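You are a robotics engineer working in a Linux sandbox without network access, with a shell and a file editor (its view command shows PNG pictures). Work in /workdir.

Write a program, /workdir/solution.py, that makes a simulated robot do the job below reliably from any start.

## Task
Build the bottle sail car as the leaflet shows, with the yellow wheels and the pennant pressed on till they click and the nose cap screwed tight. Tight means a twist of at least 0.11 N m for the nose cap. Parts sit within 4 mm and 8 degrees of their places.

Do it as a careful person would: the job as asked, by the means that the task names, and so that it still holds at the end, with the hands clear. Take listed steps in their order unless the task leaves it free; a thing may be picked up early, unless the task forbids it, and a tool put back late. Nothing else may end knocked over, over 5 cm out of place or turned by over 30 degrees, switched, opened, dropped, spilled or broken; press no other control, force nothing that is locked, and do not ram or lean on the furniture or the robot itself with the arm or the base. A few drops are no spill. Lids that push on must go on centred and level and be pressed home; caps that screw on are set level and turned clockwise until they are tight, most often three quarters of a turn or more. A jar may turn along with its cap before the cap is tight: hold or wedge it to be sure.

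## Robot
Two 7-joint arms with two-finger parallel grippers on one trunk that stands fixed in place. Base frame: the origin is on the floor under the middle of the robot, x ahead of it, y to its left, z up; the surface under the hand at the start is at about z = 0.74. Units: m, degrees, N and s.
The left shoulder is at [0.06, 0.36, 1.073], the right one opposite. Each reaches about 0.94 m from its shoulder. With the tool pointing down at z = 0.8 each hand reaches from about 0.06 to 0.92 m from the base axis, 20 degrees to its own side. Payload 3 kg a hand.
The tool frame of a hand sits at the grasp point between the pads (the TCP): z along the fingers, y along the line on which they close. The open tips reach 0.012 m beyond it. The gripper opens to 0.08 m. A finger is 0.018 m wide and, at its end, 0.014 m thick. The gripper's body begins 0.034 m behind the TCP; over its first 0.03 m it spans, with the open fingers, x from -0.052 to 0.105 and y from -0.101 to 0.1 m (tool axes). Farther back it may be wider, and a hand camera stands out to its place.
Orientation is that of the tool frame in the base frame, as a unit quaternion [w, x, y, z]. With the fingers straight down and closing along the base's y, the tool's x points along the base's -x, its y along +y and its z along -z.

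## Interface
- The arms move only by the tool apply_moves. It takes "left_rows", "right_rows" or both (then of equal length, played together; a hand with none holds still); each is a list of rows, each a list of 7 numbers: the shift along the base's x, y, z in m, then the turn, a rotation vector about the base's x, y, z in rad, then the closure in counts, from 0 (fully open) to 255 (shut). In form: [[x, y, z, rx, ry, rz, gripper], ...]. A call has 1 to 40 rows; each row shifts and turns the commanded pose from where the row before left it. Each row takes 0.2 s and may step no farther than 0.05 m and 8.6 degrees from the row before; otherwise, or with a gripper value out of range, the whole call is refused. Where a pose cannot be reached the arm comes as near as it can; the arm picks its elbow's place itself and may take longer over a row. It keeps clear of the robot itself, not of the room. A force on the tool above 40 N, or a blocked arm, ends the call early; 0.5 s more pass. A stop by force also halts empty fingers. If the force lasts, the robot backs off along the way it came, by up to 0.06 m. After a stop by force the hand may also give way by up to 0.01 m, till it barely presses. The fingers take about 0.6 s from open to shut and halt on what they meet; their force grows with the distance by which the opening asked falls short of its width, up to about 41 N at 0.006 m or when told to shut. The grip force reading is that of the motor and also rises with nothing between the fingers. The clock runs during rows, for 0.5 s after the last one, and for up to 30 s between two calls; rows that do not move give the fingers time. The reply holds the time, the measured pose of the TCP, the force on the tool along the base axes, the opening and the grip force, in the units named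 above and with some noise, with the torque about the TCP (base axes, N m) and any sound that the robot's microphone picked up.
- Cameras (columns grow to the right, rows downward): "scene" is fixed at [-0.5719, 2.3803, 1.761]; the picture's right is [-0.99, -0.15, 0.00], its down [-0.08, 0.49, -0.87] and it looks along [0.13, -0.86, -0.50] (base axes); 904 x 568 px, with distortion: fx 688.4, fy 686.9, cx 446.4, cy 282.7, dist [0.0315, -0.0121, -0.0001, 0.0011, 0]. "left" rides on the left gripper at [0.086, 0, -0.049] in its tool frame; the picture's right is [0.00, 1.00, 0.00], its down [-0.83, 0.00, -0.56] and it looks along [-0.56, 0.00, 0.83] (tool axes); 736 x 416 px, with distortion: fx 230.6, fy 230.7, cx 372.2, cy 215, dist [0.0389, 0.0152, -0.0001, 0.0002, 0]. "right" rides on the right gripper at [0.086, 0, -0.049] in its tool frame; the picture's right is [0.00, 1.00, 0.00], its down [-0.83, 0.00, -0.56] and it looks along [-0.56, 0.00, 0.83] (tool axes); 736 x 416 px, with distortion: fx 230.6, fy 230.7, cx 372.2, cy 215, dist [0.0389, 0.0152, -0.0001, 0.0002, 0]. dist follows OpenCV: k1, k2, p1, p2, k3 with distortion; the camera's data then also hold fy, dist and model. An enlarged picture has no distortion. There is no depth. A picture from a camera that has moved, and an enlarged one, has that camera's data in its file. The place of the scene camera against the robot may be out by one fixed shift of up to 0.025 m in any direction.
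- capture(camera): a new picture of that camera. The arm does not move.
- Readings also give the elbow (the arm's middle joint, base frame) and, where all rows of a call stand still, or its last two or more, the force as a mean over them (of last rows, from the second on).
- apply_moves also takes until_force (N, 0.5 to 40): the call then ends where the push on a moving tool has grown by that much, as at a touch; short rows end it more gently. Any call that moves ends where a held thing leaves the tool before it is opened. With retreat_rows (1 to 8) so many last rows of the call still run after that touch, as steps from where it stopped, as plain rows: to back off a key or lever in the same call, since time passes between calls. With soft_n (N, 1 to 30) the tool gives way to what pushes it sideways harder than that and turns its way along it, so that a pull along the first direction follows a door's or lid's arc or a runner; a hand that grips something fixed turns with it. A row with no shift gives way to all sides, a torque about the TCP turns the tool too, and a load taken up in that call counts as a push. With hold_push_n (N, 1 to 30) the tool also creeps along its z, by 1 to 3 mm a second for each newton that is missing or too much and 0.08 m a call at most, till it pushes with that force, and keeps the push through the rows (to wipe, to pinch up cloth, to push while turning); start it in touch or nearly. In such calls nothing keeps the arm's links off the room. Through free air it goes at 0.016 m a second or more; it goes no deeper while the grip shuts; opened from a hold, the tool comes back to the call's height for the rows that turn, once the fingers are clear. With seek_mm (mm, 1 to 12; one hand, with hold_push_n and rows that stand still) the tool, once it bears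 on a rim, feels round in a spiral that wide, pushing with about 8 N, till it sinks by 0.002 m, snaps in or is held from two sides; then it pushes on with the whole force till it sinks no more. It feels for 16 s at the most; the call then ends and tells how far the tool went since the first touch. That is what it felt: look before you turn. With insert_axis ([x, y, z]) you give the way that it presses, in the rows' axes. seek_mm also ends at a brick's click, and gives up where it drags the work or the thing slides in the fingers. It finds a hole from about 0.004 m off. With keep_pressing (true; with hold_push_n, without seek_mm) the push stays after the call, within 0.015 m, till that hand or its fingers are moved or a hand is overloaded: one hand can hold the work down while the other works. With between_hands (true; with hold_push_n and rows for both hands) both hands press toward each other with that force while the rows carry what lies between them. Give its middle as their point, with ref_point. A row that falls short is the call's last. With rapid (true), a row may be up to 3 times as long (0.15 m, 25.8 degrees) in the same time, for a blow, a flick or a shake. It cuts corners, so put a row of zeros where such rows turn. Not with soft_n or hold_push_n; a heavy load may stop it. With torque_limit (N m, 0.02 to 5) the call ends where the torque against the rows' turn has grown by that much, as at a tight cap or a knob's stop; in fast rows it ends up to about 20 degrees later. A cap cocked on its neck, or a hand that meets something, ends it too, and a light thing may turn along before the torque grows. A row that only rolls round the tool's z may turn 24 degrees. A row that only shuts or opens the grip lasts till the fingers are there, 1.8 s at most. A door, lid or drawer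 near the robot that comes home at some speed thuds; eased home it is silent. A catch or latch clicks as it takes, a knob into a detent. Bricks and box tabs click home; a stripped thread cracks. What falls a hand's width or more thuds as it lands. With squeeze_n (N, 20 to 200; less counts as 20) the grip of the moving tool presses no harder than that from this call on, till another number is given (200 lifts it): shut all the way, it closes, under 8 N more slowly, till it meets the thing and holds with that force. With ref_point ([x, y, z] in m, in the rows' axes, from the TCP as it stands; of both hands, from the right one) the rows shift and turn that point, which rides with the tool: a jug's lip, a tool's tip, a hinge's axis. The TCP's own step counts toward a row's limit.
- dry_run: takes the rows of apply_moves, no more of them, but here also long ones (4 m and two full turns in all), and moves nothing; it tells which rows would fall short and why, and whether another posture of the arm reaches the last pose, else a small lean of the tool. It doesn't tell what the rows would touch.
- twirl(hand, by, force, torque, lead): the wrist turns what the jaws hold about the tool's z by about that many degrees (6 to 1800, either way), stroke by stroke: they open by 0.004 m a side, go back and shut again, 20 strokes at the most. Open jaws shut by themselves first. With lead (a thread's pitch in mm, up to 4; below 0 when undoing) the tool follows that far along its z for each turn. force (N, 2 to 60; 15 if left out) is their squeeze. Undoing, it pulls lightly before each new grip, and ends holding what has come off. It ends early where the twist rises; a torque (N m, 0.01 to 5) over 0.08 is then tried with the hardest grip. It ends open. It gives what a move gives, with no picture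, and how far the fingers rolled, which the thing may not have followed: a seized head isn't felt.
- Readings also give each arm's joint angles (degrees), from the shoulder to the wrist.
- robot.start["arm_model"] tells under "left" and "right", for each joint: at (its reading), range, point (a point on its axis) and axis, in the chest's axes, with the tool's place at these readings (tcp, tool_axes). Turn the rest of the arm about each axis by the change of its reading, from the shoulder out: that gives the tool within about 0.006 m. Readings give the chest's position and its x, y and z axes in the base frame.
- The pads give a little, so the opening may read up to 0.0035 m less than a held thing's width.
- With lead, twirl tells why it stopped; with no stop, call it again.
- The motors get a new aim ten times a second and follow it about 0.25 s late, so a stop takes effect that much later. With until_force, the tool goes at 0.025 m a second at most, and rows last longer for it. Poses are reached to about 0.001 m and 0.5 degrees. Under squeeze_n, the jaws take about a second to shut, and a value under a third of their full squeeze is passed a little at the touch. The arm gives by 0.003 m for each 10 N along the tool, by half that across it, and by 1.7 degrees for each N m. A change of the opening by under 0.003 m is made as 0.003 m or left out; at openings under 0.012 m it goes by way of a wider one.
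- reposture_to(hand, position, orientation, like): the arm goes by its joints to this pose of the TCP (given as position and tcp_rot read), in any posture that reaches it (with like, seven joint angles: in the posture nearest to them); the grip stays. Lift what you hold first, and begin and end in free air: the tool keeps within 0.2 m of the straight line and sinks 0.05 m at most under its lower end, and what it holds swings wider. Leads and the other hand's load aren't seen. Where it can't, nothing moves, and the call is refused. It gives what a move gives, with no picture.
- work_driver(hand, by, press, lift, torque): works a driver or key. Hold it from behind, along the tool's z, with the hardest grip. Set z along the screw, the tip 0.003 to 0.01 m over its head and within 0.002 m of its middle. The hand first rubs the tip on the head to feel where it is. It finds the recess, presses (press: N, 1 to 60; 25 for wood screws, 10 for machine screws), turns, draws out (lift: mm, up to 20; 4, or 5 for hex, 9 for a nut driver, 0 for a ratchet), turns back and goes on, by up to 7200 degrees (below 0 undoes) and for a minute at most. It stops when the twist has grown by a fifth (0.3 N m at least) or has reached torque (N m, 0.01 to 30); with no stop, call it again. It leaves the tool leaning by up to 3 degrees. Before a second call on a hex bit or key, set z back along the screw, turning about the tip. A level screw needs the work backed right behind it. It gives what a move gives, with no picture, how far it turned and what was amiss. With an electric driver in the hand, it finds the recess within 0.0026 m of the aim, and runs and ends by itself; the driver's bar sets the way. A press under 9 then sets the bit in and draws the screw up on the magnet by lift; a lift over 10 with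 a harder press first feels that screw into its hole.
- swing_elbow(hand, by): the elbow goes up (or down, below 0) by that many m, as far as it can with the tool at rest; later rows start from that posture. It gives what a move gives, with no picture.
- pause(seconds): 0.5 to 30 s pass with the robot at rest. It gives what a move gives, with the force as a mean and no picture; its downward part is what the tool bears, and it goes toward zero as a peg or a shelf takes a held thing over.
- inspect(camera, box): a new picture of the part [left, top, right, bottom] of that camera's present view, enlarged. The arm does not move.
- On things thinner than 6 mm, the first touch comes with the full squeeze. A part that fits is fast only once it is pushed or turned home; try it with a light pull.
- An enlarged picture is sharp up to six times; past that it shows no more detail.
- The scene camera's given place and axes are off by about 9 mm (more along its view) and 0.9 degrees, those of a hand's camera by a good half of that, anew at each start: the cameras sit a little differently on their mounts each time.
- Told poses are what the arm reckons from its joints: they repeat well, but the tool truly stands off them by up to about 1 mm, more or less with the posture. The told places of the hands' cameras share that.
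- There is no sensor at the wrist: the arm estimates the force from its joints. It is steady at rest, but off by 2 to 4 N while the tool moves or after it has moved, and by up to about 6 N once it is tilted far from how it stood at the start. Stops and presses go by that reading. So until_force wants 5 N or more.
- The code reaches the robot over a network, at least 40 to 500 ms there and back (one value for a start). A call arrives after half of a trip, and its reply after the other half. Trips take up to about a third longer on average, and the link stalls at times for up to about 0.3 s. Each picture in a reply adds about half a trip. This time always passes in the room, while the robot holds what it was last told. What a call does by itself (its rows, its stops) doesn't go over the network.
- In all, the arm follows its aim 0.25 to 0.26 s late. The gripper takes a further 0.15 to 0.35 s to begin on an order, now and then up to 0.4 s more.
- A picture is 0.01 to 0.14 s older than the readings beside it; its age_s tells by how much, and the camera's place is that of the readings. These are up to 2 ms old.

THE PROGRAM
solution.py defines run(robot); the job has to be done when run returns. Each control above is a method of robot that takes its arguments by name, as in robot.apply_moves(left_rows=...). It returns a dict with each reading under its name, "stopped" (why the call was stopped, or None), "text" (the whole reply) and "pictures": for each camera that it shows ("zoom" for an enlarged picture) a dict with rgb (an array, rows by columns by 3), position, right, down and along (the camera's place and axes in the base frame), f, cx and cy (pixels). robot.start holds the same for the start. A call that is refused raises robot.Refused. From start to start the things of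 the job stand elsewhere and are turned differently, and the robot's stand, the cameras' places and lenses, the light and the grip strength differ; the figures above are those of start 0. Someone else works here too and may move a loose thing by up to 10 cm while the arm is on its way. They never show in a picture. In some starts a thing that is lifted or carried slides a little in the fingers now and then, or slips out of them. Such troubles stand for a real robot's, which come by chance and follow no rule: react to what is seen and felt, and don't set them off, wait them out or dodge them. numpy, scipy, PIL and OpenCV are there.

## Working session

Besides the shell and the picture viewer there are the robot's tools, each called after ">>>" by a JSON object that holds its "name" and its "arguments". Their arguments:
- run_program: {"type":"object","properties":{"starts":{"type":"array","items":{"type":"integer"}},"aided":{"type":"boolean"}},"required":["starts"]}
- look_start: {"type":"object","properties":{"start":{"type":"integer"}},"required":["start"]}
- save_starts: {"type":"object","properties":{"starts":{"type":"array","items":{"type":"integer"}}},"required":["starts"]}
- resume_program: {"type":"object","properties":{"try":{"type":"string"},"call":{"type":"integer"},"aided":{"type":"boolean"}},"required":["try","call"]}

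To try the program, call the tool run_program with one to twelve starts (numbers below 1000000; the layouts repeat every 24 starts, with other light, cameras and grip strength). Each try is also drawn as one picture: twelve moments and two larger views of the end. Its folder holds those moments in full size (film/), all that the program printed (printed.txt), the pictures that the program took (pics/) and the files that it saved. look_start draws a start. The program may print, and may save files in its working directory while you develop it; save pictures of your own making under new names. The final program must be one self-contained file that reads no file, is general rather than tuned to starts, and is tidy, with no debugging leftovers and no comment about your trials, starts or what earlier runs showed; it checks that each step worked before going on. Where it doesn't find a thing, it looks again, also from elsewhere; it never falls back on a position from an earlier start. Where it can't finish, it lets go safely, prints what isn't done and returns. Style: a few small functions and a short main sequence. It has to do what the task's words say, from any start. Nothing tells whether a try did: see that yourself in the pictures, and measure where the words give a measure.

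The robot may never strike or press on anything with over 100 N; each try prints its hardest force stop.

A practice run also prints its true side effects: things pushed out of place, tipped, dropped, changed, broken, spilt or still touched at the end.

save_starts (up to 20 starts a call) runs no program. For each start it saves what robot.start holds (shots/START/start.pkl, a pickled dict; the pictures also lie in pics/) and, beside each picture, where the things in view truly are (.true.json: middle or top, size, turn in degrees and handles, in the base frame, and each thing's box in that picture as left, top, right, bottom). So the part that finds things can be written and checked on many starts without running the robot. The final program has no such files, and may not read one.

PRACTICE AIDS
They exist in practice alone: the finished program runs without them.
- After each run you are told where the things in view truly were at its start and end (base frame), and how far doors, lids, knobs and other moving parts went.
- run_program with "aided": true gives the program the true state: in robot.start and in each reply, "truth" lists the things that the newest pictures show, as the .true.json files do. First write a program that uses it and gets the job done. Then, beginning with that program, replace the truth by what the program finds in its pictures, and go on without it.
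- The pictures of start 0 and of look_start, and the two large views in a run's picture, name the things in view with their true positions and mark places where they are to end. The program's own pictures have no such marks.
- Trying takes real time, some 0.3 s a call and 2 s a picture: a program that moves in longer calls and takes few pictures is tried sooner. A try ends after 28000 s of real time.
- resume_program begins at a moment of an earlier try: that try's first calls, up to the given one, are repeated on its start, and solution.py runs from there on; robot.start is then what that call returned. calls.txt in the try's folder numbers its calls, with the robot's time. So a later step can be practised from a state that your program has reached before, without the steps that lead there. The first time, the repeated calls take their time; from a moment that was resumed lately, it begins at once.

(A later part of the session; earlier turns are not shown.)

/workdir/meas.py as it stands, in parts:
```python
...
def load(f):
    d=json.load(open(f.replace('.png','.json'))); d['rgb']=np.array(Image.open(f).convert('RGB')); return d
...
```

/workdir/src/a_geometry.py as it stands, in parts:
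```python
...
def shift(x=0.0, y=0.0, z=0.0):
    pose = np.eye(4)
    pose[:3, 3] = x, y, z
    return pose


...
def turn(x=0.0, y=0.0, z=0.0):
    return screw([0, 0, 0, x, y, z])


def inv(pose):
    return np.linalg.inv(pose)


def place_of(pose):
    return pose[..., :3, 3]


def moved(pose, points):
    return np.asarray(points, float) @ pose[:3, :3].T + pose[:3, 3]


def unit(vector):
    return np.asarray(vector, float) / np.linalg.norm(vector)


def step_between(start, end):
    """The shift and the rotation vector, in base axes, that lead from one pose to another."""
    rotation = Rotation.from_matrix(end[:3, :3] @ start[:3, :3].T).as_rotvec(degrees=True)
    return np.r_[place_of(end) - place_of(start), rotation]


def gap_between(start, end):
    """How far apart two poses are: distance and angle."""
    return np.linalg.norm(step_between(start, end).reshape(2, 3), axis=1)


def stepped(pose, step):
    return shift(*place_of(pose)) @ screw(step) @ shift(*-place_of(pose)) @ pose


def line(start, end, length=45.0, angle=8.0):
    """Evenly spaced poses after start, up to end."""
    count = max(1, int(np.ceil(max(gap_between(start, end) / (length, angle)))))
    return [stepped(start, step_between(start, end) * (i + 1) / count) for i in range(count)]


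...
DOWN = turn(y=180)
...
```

View /tmp/m.png

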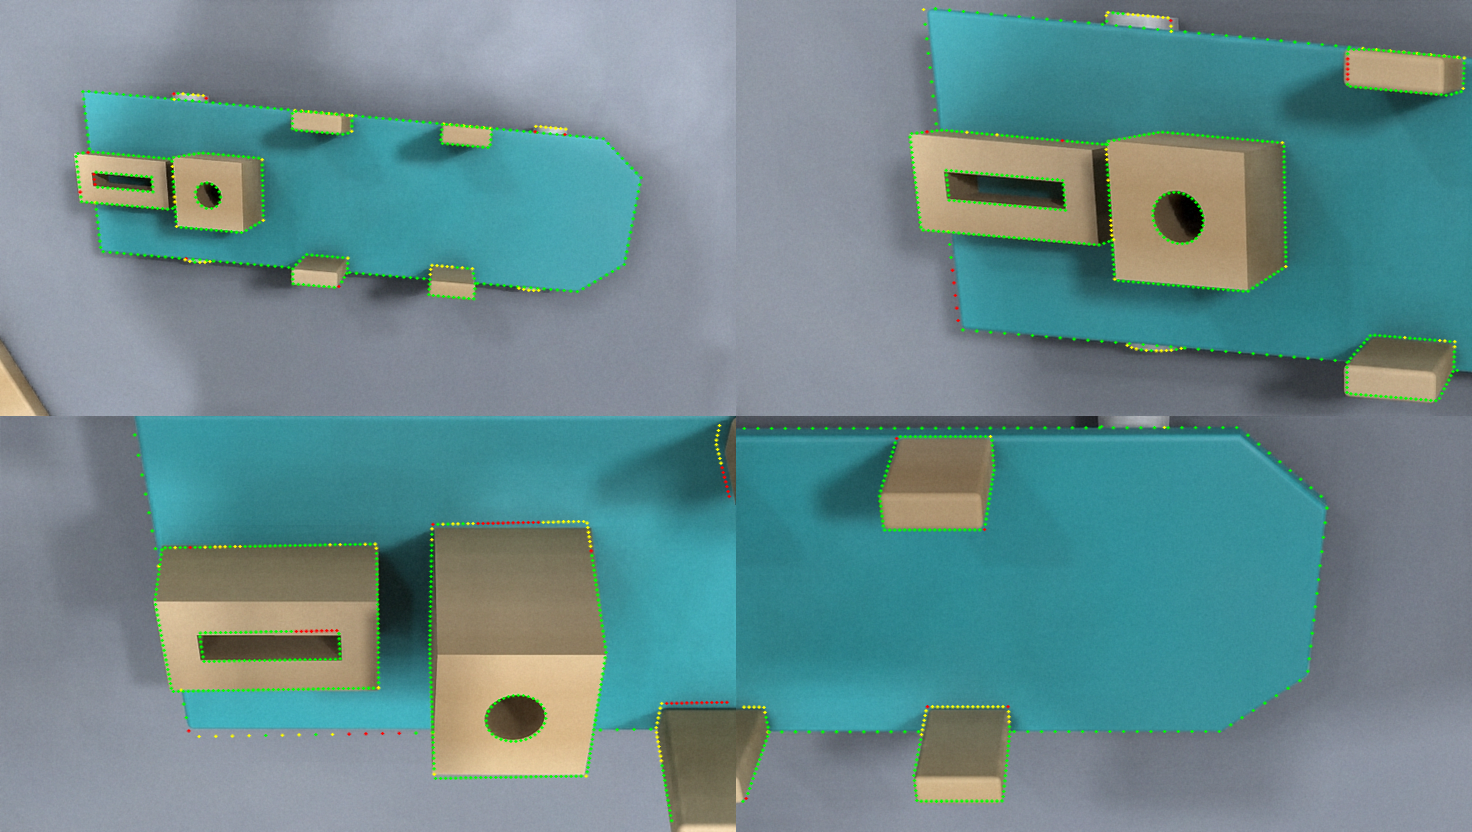

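```bash
cd /workdir; cat > src/d_arms.py <<'E'


# ---------------------------------------------------------------- arms

class Kinematics:
    """An arm's joints, for many postures at once."""
    EASY = np.array([15.0, 15, 5, 110, 0, 55, -45])

    def __init__(self, model, chest):
        self.zero = np.array(model["at"])
        self.low, self.high = np.array(model["range"]).T
        self.low[3] = 30
        self.points = moved(chest, 1000 * np.array(model["point"]))
        self.axes = np.array([unit(chest[:3, :3] @ axis) for axis in model["axis"]])
        tool = shift(*1000 * np.array(model["tcp"]))
        tool[:3, :3] = Rotation.from_matrix(np.array(model["tool_axes"]).T).as_matrix()
        self.tool = chest @ tool

    def forward(self, postures):
        """The tool poses, and every joint's point and axis."""
        chain = np.tile(np.eye(4), (len(postures), 1, 1))
        points, axes = [], []
        for angle, point, axis in zip(np.radians(postures - self.zero).T, self.points, self.axes):
            points.append(chain[:, :3, :3] @ point + place_of(chain))
            axes.append(chain[:, :3, :3] @ axis)
            cross = np.zeros((4, 4))
            cross[:3, :3] = np.cross(np.eye(3), axis)
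            cross[:3, 3] = np.cross(point, axis)
            chain = chain @ (np.eye(4) + np.sin(angle)[:, None, None] * cross
                             + (1 - np.cos(angle))[:, None, None] * (cross @ cross))
        return chain @ self.tool, np.stack(points, axis=1), np.stack(axes, axis=1)

    def solve(self, goals, near=None):
        """Postures for tool poses, and the strain of each: infinite where it can't be reached.

        With near, the postures are those that the arm comes to from there.
        """
        goals = np.reshape(goals, (-1, 4, 4))
        postures = np.tile(self.EASY if near is None else near, (len(goals), 1))
        if near is None:
            own = self.forward(postures[:1])[0][0, :3, :3].T @ goals[:, :3, :3]
            sense = np.sign(self.axes[6] @ self.tool[:3, 2])
            postures[:, 6] += sense * np.degrees(np.arctan2(own[:, 1, 0] - own[:, 0, 1], own[:, 0, 0] + own[:, 1, 1]))
        for iteration in range(22):
            tools, points, axes = self.forward(postures)
            twist = Rotation.from_matrix(goals[:, :3, :3] @ tools[:, :3, :3].transpose(0, 2, 1)).as_rotvec()
            error = np.hstack([(place_of(goals) - place_of(tools)) / 300, twist])[..., None]
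            rates = np.concatenate([np.cross(axes, place_of(tools)[:, None] - points) / 300, axes], axis=2)
            back = rates @ np.linalg.inv(rates.transpose(0, 2, 1) @ rates + 0.004 * np.eye(6))
            ease = np.radians((self.EASY - postures) * (0, 0, 0.3, 0, 0.15, 0, 0) * (iteration < 14))[..., None]
            change = np.degrees(ease + back @ (error - rates.transpose(0, 2, 1) @ ease))[..., 0]
            postures += change / np.maximum(1, np.abs(change).max(axis=1, keepdims=True) / 25)
            postures[:, :6] = postures[:, :6].clip(self.low[:6], self.high[:6])
        if near is None:
            postures[:, 6] = (postures[:, 6] - self.EASY[6] + 180) % 360 + self.EASY[6] - 180
        room = np.minimum(postures - self.low, self.high - postures)
        strain = (np.clip(1 - room / 40, 0, 1) ** 2).sum(axis=1) + 0.3 * (postures[:, 4] / 90) ** 2
        reached = (np.linalg.norm(error[..., 0], axis=1) < 0.005) & (room.min(axis=1) > 7)
        return postures, np.where(reached, strain, np.inf)


def told_pose(reply, side):
    pose = shift(*1000 * np.array(reply[side + "_position"]))
    pose[:3, :3] = Rotation.from_quat(np.roll(reply[side + "_tcp_rot"], -1)).as_matrix()
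    return pose


LENS = shift(86, 0, -49) @ turn(y=-34.2) @ turn(z=90)
PICTURE = np.array([736, 416])
E
cat > devlib.py <<'E'
class Dev:
    def __init__(s,robot):
        s.robot=robot; s.r=robot.start; s.g={'left':0,'right':0}
        ch=shift(*1000*np.array(s.r['chest position']))
        s.kin={h:Kinematics(s.r['arm_model'][h],ch) for h in s.g}
    def pose(s,h): return told_pose(s.r,h)
    def follow(s,h,poses,say=True,**kw):
        poses=[s.pose(h)]+list(poses)
        rows=[list(step_between(a,b)*np.repeat([1e-3,np.pi/180],3))+[s.g[h]] for a,b in zip(poses,poses[1:])]
        for i in range(0,len(rows),40): s.r=s.robot.apply_moves(**{h+'_rows':rows[i:i+40]},**kw)
        if say: print(h,np.round(place_of(poses[-1]),1),'err',np.round(step_between(poses[-1],s.pose(h)),1),'F',s.r[h+'_ft_force'],'w',s.r[h+'_width'],s.r['stopped'],s.r[h+'_joint angles'])
    def go(s,h,T,**kw): s.follow(h,line(s.pose(h),T)+[T],**kw)
    def joint(s,h,T):
        k=s.kin[h]; q,st=k.solve(T); q0=np.array(s.r[h+'_joint angles'])
        if not np.isfinite(st[0]): print('unreachable',place_of(T)); return False
        P=k.forward(np.linspace(q0,q[0],30))[0]
        a,b=step_between(P[0],s.pose(h)),step_between(P[-1],T)
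        P=[stepped(p,a+(b-a)*i/29) for i,p in enumerate(P)]
        n=int(sum(max(gap_between(x,y)/(40,7)) for x,y in zip(P,P[1:])))+2
        out=[P[0]]
        for p in P[1:]:
            if max(gap_between(out[-1],p)/(30,5.5))>1: out+=line(out[-1],p,48,8.4)
        s.follow(h,out[1:]+line(out[-1],T)+[T]); print('    planned',np.round(q[0]),st); return True
    def zoom(s,h,P,radius):
        c=moved(inv(s.pose(h)@LENS),P); u=230.6*c[:2]/c[2]+(372,215); half=max(35,radius*230.6/c[2])*np.array([736/416,1])
        b=np.r_[u-half,u+half].clip(0,[736,416,736,416])
        return s.robot.inspect(camera=h,box=[int(x) for x in b])
    def look(s,h,P,yaw,pitch,dist,radius):
        R=turn(z=yaw)@turn(y=-pitch)@DOWN
        ray=np.array([-np.sin(np.radians(20)),0,np.cos(np.radians(20))])
        T=shift(*(np.array(P)-moved(R,ray*dist+[86,0,-49])))@R
        if s.joint(h,T): return s.zoom(h,P,radius)
E
cat > mk.py <<'E'
import sys
src=''.join(open(f).read() for f in ['src/a_geometry.py','src/d_arms.py','devlib.py',sys.argv[1]])
open('solution.py','w').write(src)
E
cat > e3.py <<'E'
def run(robot):
    d=Dev(robot)
    C=np.array([685,2,762.])
    park={'left':shift(450,400,1100)@DOWN,'right':shift(450,-400,1100)@DOWN}
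    d.joint('right',park['right'])
    T=d.pose('left'); d.follow('left',[T]); d.follow('left',[T]); print(d.r['t'])
    for h,s in (('left',1),('right',-1)):
        d.joint(h,shift(620,s*270,1080)@turn(y=15)@DOWN)
        robot.inspect(camera=h,box=[0,0,736,416])
        for yaw,pitch in ((-25,-10),(-25,30),(-105,15),(55,5),(175,-35)):
            d.look(h,C,s*yaw,pitch,320,110)
        d.joint(h,park[h])
    h='left'
    for P,r in (((682,319,770),65),((805,303,770),60)):
        for yaw,pitch in ((-8,-15),(-8,35),(-90,30),(60,10)): d.look(h,P,yaw,pitch,260,r)
    for yaw,pitch in ((-20,45),(-80,40)): d.look(h,(547,100,805),yaw,pitch,330,75)
    for yaw,pitch in ((-70,30),(20,0)): d.look(h,(555,21,746),yaw,pitch,300,25)
    d.joint(h,park[h]); h='right'
    for P,r,dist in (((623,-356,774),35,260),((733,-253,794),55,300),((752,-371,837),95,330)):
        for yaw,pitch in ((3,40),(70,30),(3,0)): d.look(h,P,yaw,pitch,dist,r)
    for yaw,pitch in ((0,-15),(0,40),(80,25)): d.look(h,(543,-118,745),yaw,pitch,220,30)
    t=d.r['t']; T=shift(500,-300,1100)@turn(z=120)@DOWN
    q,_=d.kin[h].solve(T); qq=Rotation.from_matrix(T[:3,:3]).as_quat()
    d.r=robot.reposture_to(hand=h,position=[0.5,-0.3,1.1],orientation=list(np.roll(qq,1)),like=list(q[0])); print(t,q,d.r['text'])
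    print(robot.dry_run(right_rows=[[0.5,0,0,0,0,0,0]]))
E
python3 mk.py e3.py; python3 - <<'E'
exec(open('/workdir/solution.py').read())
import pickle,time
st=pickle.load(open('/workdir/shots/1/start.pkl','rb'))
class R: start=st
d=Dev(R)
print(LENS.round(3))
for h in d.kin:
    k=d.kin[h]
    print(np.round(k.forward(np.array([[22.5, 2.3, 5.5, 123.6, 37.7, 45.7, -87.0]]))[0][0],2))
    T=np.array([shift(600,0,900)@turn(z=a)@turn(y=-30)@DOWN for a in range(-180,180,30)])
    q,s=k.solve(T); print(np.c_[q.round(),s.round(2)])
t=time.time(); k.solve(np.tile(T,(100,1,1))); print(time.time()-t)
E
```

```text
[[  0.     -0.827  -0.562  86.   ]
 [  1.      0.      0.      0.   ]
 [  0.     -0.562   0.827 -49.   ]
 [  0.      0.      0.      1.   ]]
[[ 0.0000e+00  1.0000e+00 -0.0000e+00  5.4945e+02]
 [ 8.7000e-01 -0.0000e+00 -5.0000e-01  3.9590e+01]
 [-5.0000e-01  0.0000e+00 -8.7000e-01  1.0502e+03]
 [ 0.0000e+00  0.0000e+00  0.0000e+00  1.0000e+00]]
[[ 2.40e+01  4.60e+01  8.00e+00  7.40e+01  9.00e+00  8.70e+01 -1.52e+02
   0.00e+00]
 [ 1.80e+01  3.90e+01  1.10e+01  8.80e+01  1.90e+01  7.10e+01 -1.31e+02
   1.00e-02]
 [ 1.50e+01  3.20e+01  1.40e+01  1.03e+02  2.90e+01  5.20e+01 -1.12e+02
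   3.00e-02]
 [ 1.30e+01  2.70e+01  1.90e+01  1.14e+02  3.70e+01  3.00e+01 -9.20e+01
   5.00e-02]
 [ 9.00e+00  2.60e+01  2.60e+01  1.23e+02  2.50e+01  8.00e+00 -5.40e+01
   2.00e-02]
 [ 3.80e+01  2.40e+01 -5.00e+00  1.25e+02 -6.00e+00  0.00e+00  1.00e+01
   3.00e-02]
 [ 4.70e+01  2.50e+01 -1.50e+01  1.19e+02 -4.30e+01  1.50e+01  7.50e+01
   7.00e-02]
 [ 4.40e+01  2.70e+01 -7.00e+00  1.11e+02 -4.20e+01  3.80e+01  1.01e+02
   3.80e-01]
 [ 4.40e+01  3.30e+01 -4.00e+00  9.90e+01 -3.30e+01  5.90e+01  1.20e+02
        inf]
 [ 4.10e+01  4.00e+01 -1.00e+00  8.40e+01 -2.20e+01  7.70e+01 -2.21e+02
        inf]
 [ 3.60e+01  4.70e+01  2.00e+00  7.10e+01 -1.20e+01  9.00e+01 -1.99e+02
   5.80e-01]
 [ 3.00e+01  5.00e+01  5.00e+00  6.60e+01 -2.00e+00  9.40e+01 -1.75e+02
   4.00e-02]]
[[ 0.00000e+00 -1.00000e+00 -0.00000e+00  5.49480e+02]
 [-8.70000e-01 -0.00000e+00  5.00000e-01 -3.97500e+01]
 [-5.00000e-01 -0.00000e+00 -8.70000e-01  1.05034e+03]
 [ 0.00000e+00  0.00000e+00  0.00000e+00  1.00000e+00]]
[[ 2.40e+01  4.60e+01  8.00e+00  7.40e+01  9.00e+00  8.70e+01 -1.52e+02
   0.00e+00]
 [ 3.00e+01  5.00e+01  5.00e+00  6.60e+01 -2.00e+00  9.40e+01 -1.75e+02
   4.00e-02]
 [ 3.60e+01  4.70e+01  2.00e+00  7.10e+01 -1.20e+01  9.00e+01 -1.99e+02
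   5.80e-01]
 [ 4.10e+01  4.00e+01 -1.00e+00  8.40e+01 -2.20e+01  7.70e+01 -2.21e+02
        inf]
 [ 4.40e+01  3.30e+01 -4.00e+00  9.90e+01 -3.30e+01  5.90e+01  1.20e+02
        inf]
 [ 4.40e+01  2.70e+01 -7.00e+00  1.11e+02 -4.20e+01  3.80e+01  1.01e+02
   3.80e-01]
 [ 4.70e+01  2.50e+01 -1.50e+01  1.19e+02 -4.30e+01  1.50e+01  7.50e+01
   7.00e-02]
 [ 3.80e+01  2.50e+01 -5.00e+00  1.25e+02 -6.00e+00  0.00e+00  1.00e+01
   3.00e-02]
 [ 9.00e+00  2.60e+01  2.60e+01  1.23e+02  2.50e+01  8.00e+00 -5.40e+01
   2.00e-02]
 [ 1.30e+01  2.70e+01  1.90e+01  1.14e+02  3.70e+01  3.00e+01 -9.20e+01
   5.00e-02]
 [ 1.50e+01  3.20e+01  1.40e+01  1.03e+02  2.90e+01  5.20e+01 -1.12e+02
   3.00e-02]
 [ 1.80e+01  3.90e+01  1.10e+01  8.80e+01  1.90e+01  7.10e+01 -1.31e+02
   1.00e-02]]
0.20485401153564453
```

>>> {"name": "run_program", "arguments": {"starts": [1]}}

```text
start 1: the program ran to its end; ended at 176 s after 72 calls; force stops 0; side effects: none; picture: runs/007_start1/film.png
truly, at the start (base frame, m): car chassis middle [0.685, 0.002, 0.762], turned -112.0 degrees; wheel axle middle [0.688, 0.356, 0.77], turned -98.0 degrees; wheel axle middle [0.677, 0.282, 0.77], turned -98.0 degrees; body bottle middle [0.547, 0.1, 0.802], turned -83.0 degrees; sail mast middle [0.752, -0.371, 0.837], turned -87.0 degrees; striped sail middle [0.733, -0.253, 0.794], turned -87.0 degrees; tail fin middle [0.623, -0.356, 0.774], turned -87.0 degrees; cap wheel middle [0.81, 0.34, 0.77], turned -98.0 degrees; cap wheel middle [0.799, 0.266, 0.77], turned -98.0 degrees; nose cap middle [0.555, 0.021, 0.746], turned 124.0 degrees; mast pennant middle [0.543, -0.118, 0.745], turned 3.0 degrees; sail car first parts board middle [0.73, 0.274, 0.756], turned -98.0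 degrees; sail car second parts board middle [0.675, -0.295, 0.757], turned -87.0 degrees; leaflet middle [1.009, 0.022, 0.873], turned -84.0 degrees
truly, at the end (base frame, m): car chassis middle [0.685, 0.002, 0.762], turned -112.0 degrees; wheel axle middle [0.688, 0.356, 0.77], turned -98.0 degrees; wheel axle middle [0.677, 0.282, 0.77], turned -98.0 degrees; body bottle middle [0.547, 0.1, 0.802], turned -83.0 degrees; sail mast middle [0.752, -0.371, 0.837], turned -87.0 degrees; striped sail middle [0.733, -0.253, 0.794], turned -87.0 degrees; tail fin middle [0.623, -0.356, 0.774], turned -87.0 degrees; cap wheel middle [0.81, 0.34, 0.77], turned -98.0 degrees; cap wheel middle [0.799, 0.266, 0.77], turned -98.0 degrees; nose cap middle [0.555, 0.021, 0.746], turned 124.0 degrees; mast pennant middle [0.543, -0.118, 0.745], turned 3.0 degrees; sail car second parts board middle [0.675, -0.295, 0.757], turned -87.0 degrees
17.   10.  112.   36.   50. -100.] [0.0466842]
right [ 716.4 -253.9 1026.9] err [-0.2  0.1  1.1 -0.1  0.1 -0.1] F [-0.1, -0.9, -0.2] w 0.08 None [30.9, 24.5, -25.6, 94.0, 11.4, 64.2, -0.6]
    planned [ 6. 23.  4. 94. -2. 63.  7.] [0.00012112]
right [ 563.8 -380.9 1019.7] err [-0.4 -0.2 -0.3 -0.1 -0.2  0. ] F [-0.3, 0.6, -1.3] w 0.08 None [22.6, -11.3, -25.6, 157.2, 1.3, -7.0, -8.7]
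    planned [ 23. -11. -24. 157.   7.  -7. -13.] [0.44758035]
right [ 699.4 -515.5 1049.7] err [ 0.3  0.6 -0.4 -0.   0.1  0.1] F [-3.0, 0.4, -2.2] w 0.08 None [6.1, 24.2, -32.6, 94.6, 44.8, 73.8, -111.3]
    planned [ -28.   21.    8.   96.   30.   66. -103.] [0.03287487]
right [ 725.2 -372.4 1098.1] err [ 0.3 -0.4  0.7 -0.1 -0.  -0.3] F [-0.4, -1.6, -1.8] w 0.08 None [35.8, 26.9, -46.4, 86.5, 19.7, 75.2, -15.3]
    planned [-4. 20.  4. 87. -1. 73. -3.] [7.8751873e-05]
right [ 594.2 -118.   894.6] err [-0.  -0.2 -0.5  0.1 -0.1  0.1] F [-0.5, -0.7, -1.5] w 0.08 None [55.7, 32.1, -36.8, 106.0, 26.6, 64.8, 5.8]
    planned [ 17.  27.   6. 107.   4.  61.  21.] [0.00047821]
unreachable [ 449.85082615 -118.          872.74355672]
right [ 533.1 -174.   892.5] err [-0.1 -0.5 -0.3 -0.2  0.  -0.1] F [-1.5, 0.5, -1.3] w 0.08 None [39.7, 9.3, -20.1, 139.1, 54.9, 30.5, -107.6]
    planned [   9.    9.   11.  140.   49.   27. -104.] [0.10938444]
172.5 [[   3.54024327  -19.23201253    3.89713873  134.81215775    1.42899055
    64.38908863 -113.38856788]] t: 175.4
left_position: [0.4502, 0.4002, 1.0999]
left_tcp_rot: [0.0, 0.001, 1.0, 0.002]
left_ft_force: [0.1, -0.6, -0.3]
left_torque: [0.1, 0.03, 0.02]
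left_width: 0.08
left_grasp_force: 0.0
left_joint angles: [-18.8, -29.4, 11.6, 143.0, 6.0, 66.0, -11.2]
left_elbow: [-0.0152, 0.3169, 1.388]
right_position: [0.4998, -0.3009, 1.1002]
right_tcp_rot: [-0.002, 0.866, -0.499, -0.001]
right_ft_force: [1.2, -0.4, -0.2]
right_torque: [0.12, 0.23, -0.08]
right_width: 0.08
right_grasp_force: 0.1
right_joint angles: [4.7, -19.3, 2.7, 134.8, 1.2, 64.4, -113.4]
right_elbow: [0.0329, -0.358, 1.3978]
chest position: [0.0001, -0.0, 1.0731]
chest axes: [[1.0, -0.0001, 0.0], [0.0001, 1.0, -0.0001], [0.0, 0.0001, 1.0]]
{'stopped': None, 'text': 'right hand would fall short: row 1 (row 1: the arm is stretched; short by 0.174 m and 0.0 degrees; no clear posture reaches the last pose from here)', 'right hand would fall short': 'row 1 (row 1: the arm is stretched; short by 0.174 m and 0.0 degrees; no clear posture reaches the last pose from here)', 'pictures': {}}
```

```bash
cd /workdir; R=$(ls -d runs/* | tail -1); echo $R; cat $R/printed.txt | cut -c1-170 | head -24; ls $R/pics/*zoom.png | wc -l; grep -c . $R/calls.txt
```

```text
runs/007_start1
right [ 450. -400. 1100.] err [-0.9  0.2 -0.2  0.   0.   0. ] F [0.0, -0.1, -2.3] w 0.08 None [-1.6, -29.0, -3.8, 143.2, -2.0, 65.7, -4.1]
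    planned [ -8. -29.   2. 143.   1.  66.  -7.] [0.05184071]
left [649.8 194.2 995.3] err [0.  0.  0.1 0.  0.  0.1] F [-0.2, -0.2, -1.1] w 0.08 None [11.4, 15.4, 4.6, 109.8, -1.5, 54.9, 16.8]
left [649.8 194.2 995.3] err [0.  0.  0.  0.  0.  0.1] F [-0.1, -0.2, -1.2] w 0.08 None [11.4, 15.4, 4.6, 109.8, -1.5, 54.9, 16.8]
4.1
left [ 620.  270. 1080.] err [ 0.  -0.1  0.1 -0.1  0.1 -0.2] F [-0.4, -1.5, -2.0] w 0.08 None [6.2, 12.2, 2.3, 99.1, 1.9, 83.6, 7.8]
    planned [ 4. 12.  5. 99.  1. 84.  9.] [6.13826128e-05]
left [ 703.7   -6.7 1013.9] err [-0.2 -0.5 -0.7  0.2  0.2  0.3] F [-0.8, 0.2, -0.9] w 0.08 None [25.0, 51.9, 9.5, 46.5, -6.3, 92.2, 7.2]
    planned [27. 51.  4. 47. -2. 92.  6.] [0.32550461]
left [552.5  63.8 968.3] err [ 0.5  0.5  0.5 -0.  -0.3 -0.1] F [0.6, -2.2, 1.3] w 0.08 None [25.1, 6.1, 2.9, 139.6, -24.1, 4.4, 26.2]
    planned [ 29.   6.  -0. 140. -22.   5.  25.] [0.04177677]
left [707.7  86.8 999.1] err [-0.   0.4  0.5 -0.  -0.1  0. ] F [0.0, -0.6, -0.2] w 0.08 None [-2.0, 33.1, 27.1, 87.4, 0.6, 60.8, -84.3]
    planned [ 13.  31.   8.  87.  12.  62. -91.] [0.00544993]
left [ 659.   -35.1 1010.7] err [ 0.3 -0.5 -0.7  0.2  0.1 -0. ] F [-0.1, -1.2, -0.2] w 0.08 None [37.6, 33.9, -4.0, 79.0, -3.1, 67.3, 90.4]
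    planned [32. 34.  3. 79. -7. 67. 93.] [0.12017925]
left [560.3  12.9 981.6] err [-0.2  0.4  0.1  0.3 -0.1  0.3] F [1.2, -1.9, 0.6] w 0.08 None [21.4, 9.7, 12.5, 128.0, -60.5, 21.0, -98.1]
    planned [  36.    9.   -2.  129.  -57.   19. -101.] [0.11905847]
left [ 450.  400. 1100.] err [-0.6 -0.1 -0.2  0.1  0.1 -0.2] F [1.3, -2.1, -1.1] w 0.08 None [-1.0, -28.9, -4.3, 143.1, -2.3, 65.9, -4.1]
    planned [ -8. -29.   2. 143.   1.  66.  -7.] [0.05171762]
right [ 620. -270. 1080.] err [ 0.6 -0.5 -0.2 -0.1  0.1 -0.1] F [-0.9, -1.0, -1.8] w 0.08 None [4.7, 12.4, 4.0, 98.8, 1.4, 83.8, 8.5]
    planned [ 4. 12.  5. 99.  1. 84.  9.] [6.1601787e-05]
right [ 703.7   10.7 1013.9] err [-0.7  0.2  0.4  0.1  0.   0.3] F [0.4, -0.8, -0.1] w 0.08 None [24.7, 52.6, 10.9, 45.3, -7.3, 92.7, 7.1]
    planned [28. 52.  4. 45. -2. 93.  6.] [0.38556321]
right [552.5 -59.8 968.3] err [0.3 0.1 0.8 0.2 0.  0. ] F [-2.5, -1.2, -2.0] w 0.08 None [23.8, 6.3, 4.7, 139.1, -24.3, 4.9, 27.0]
31
72
```

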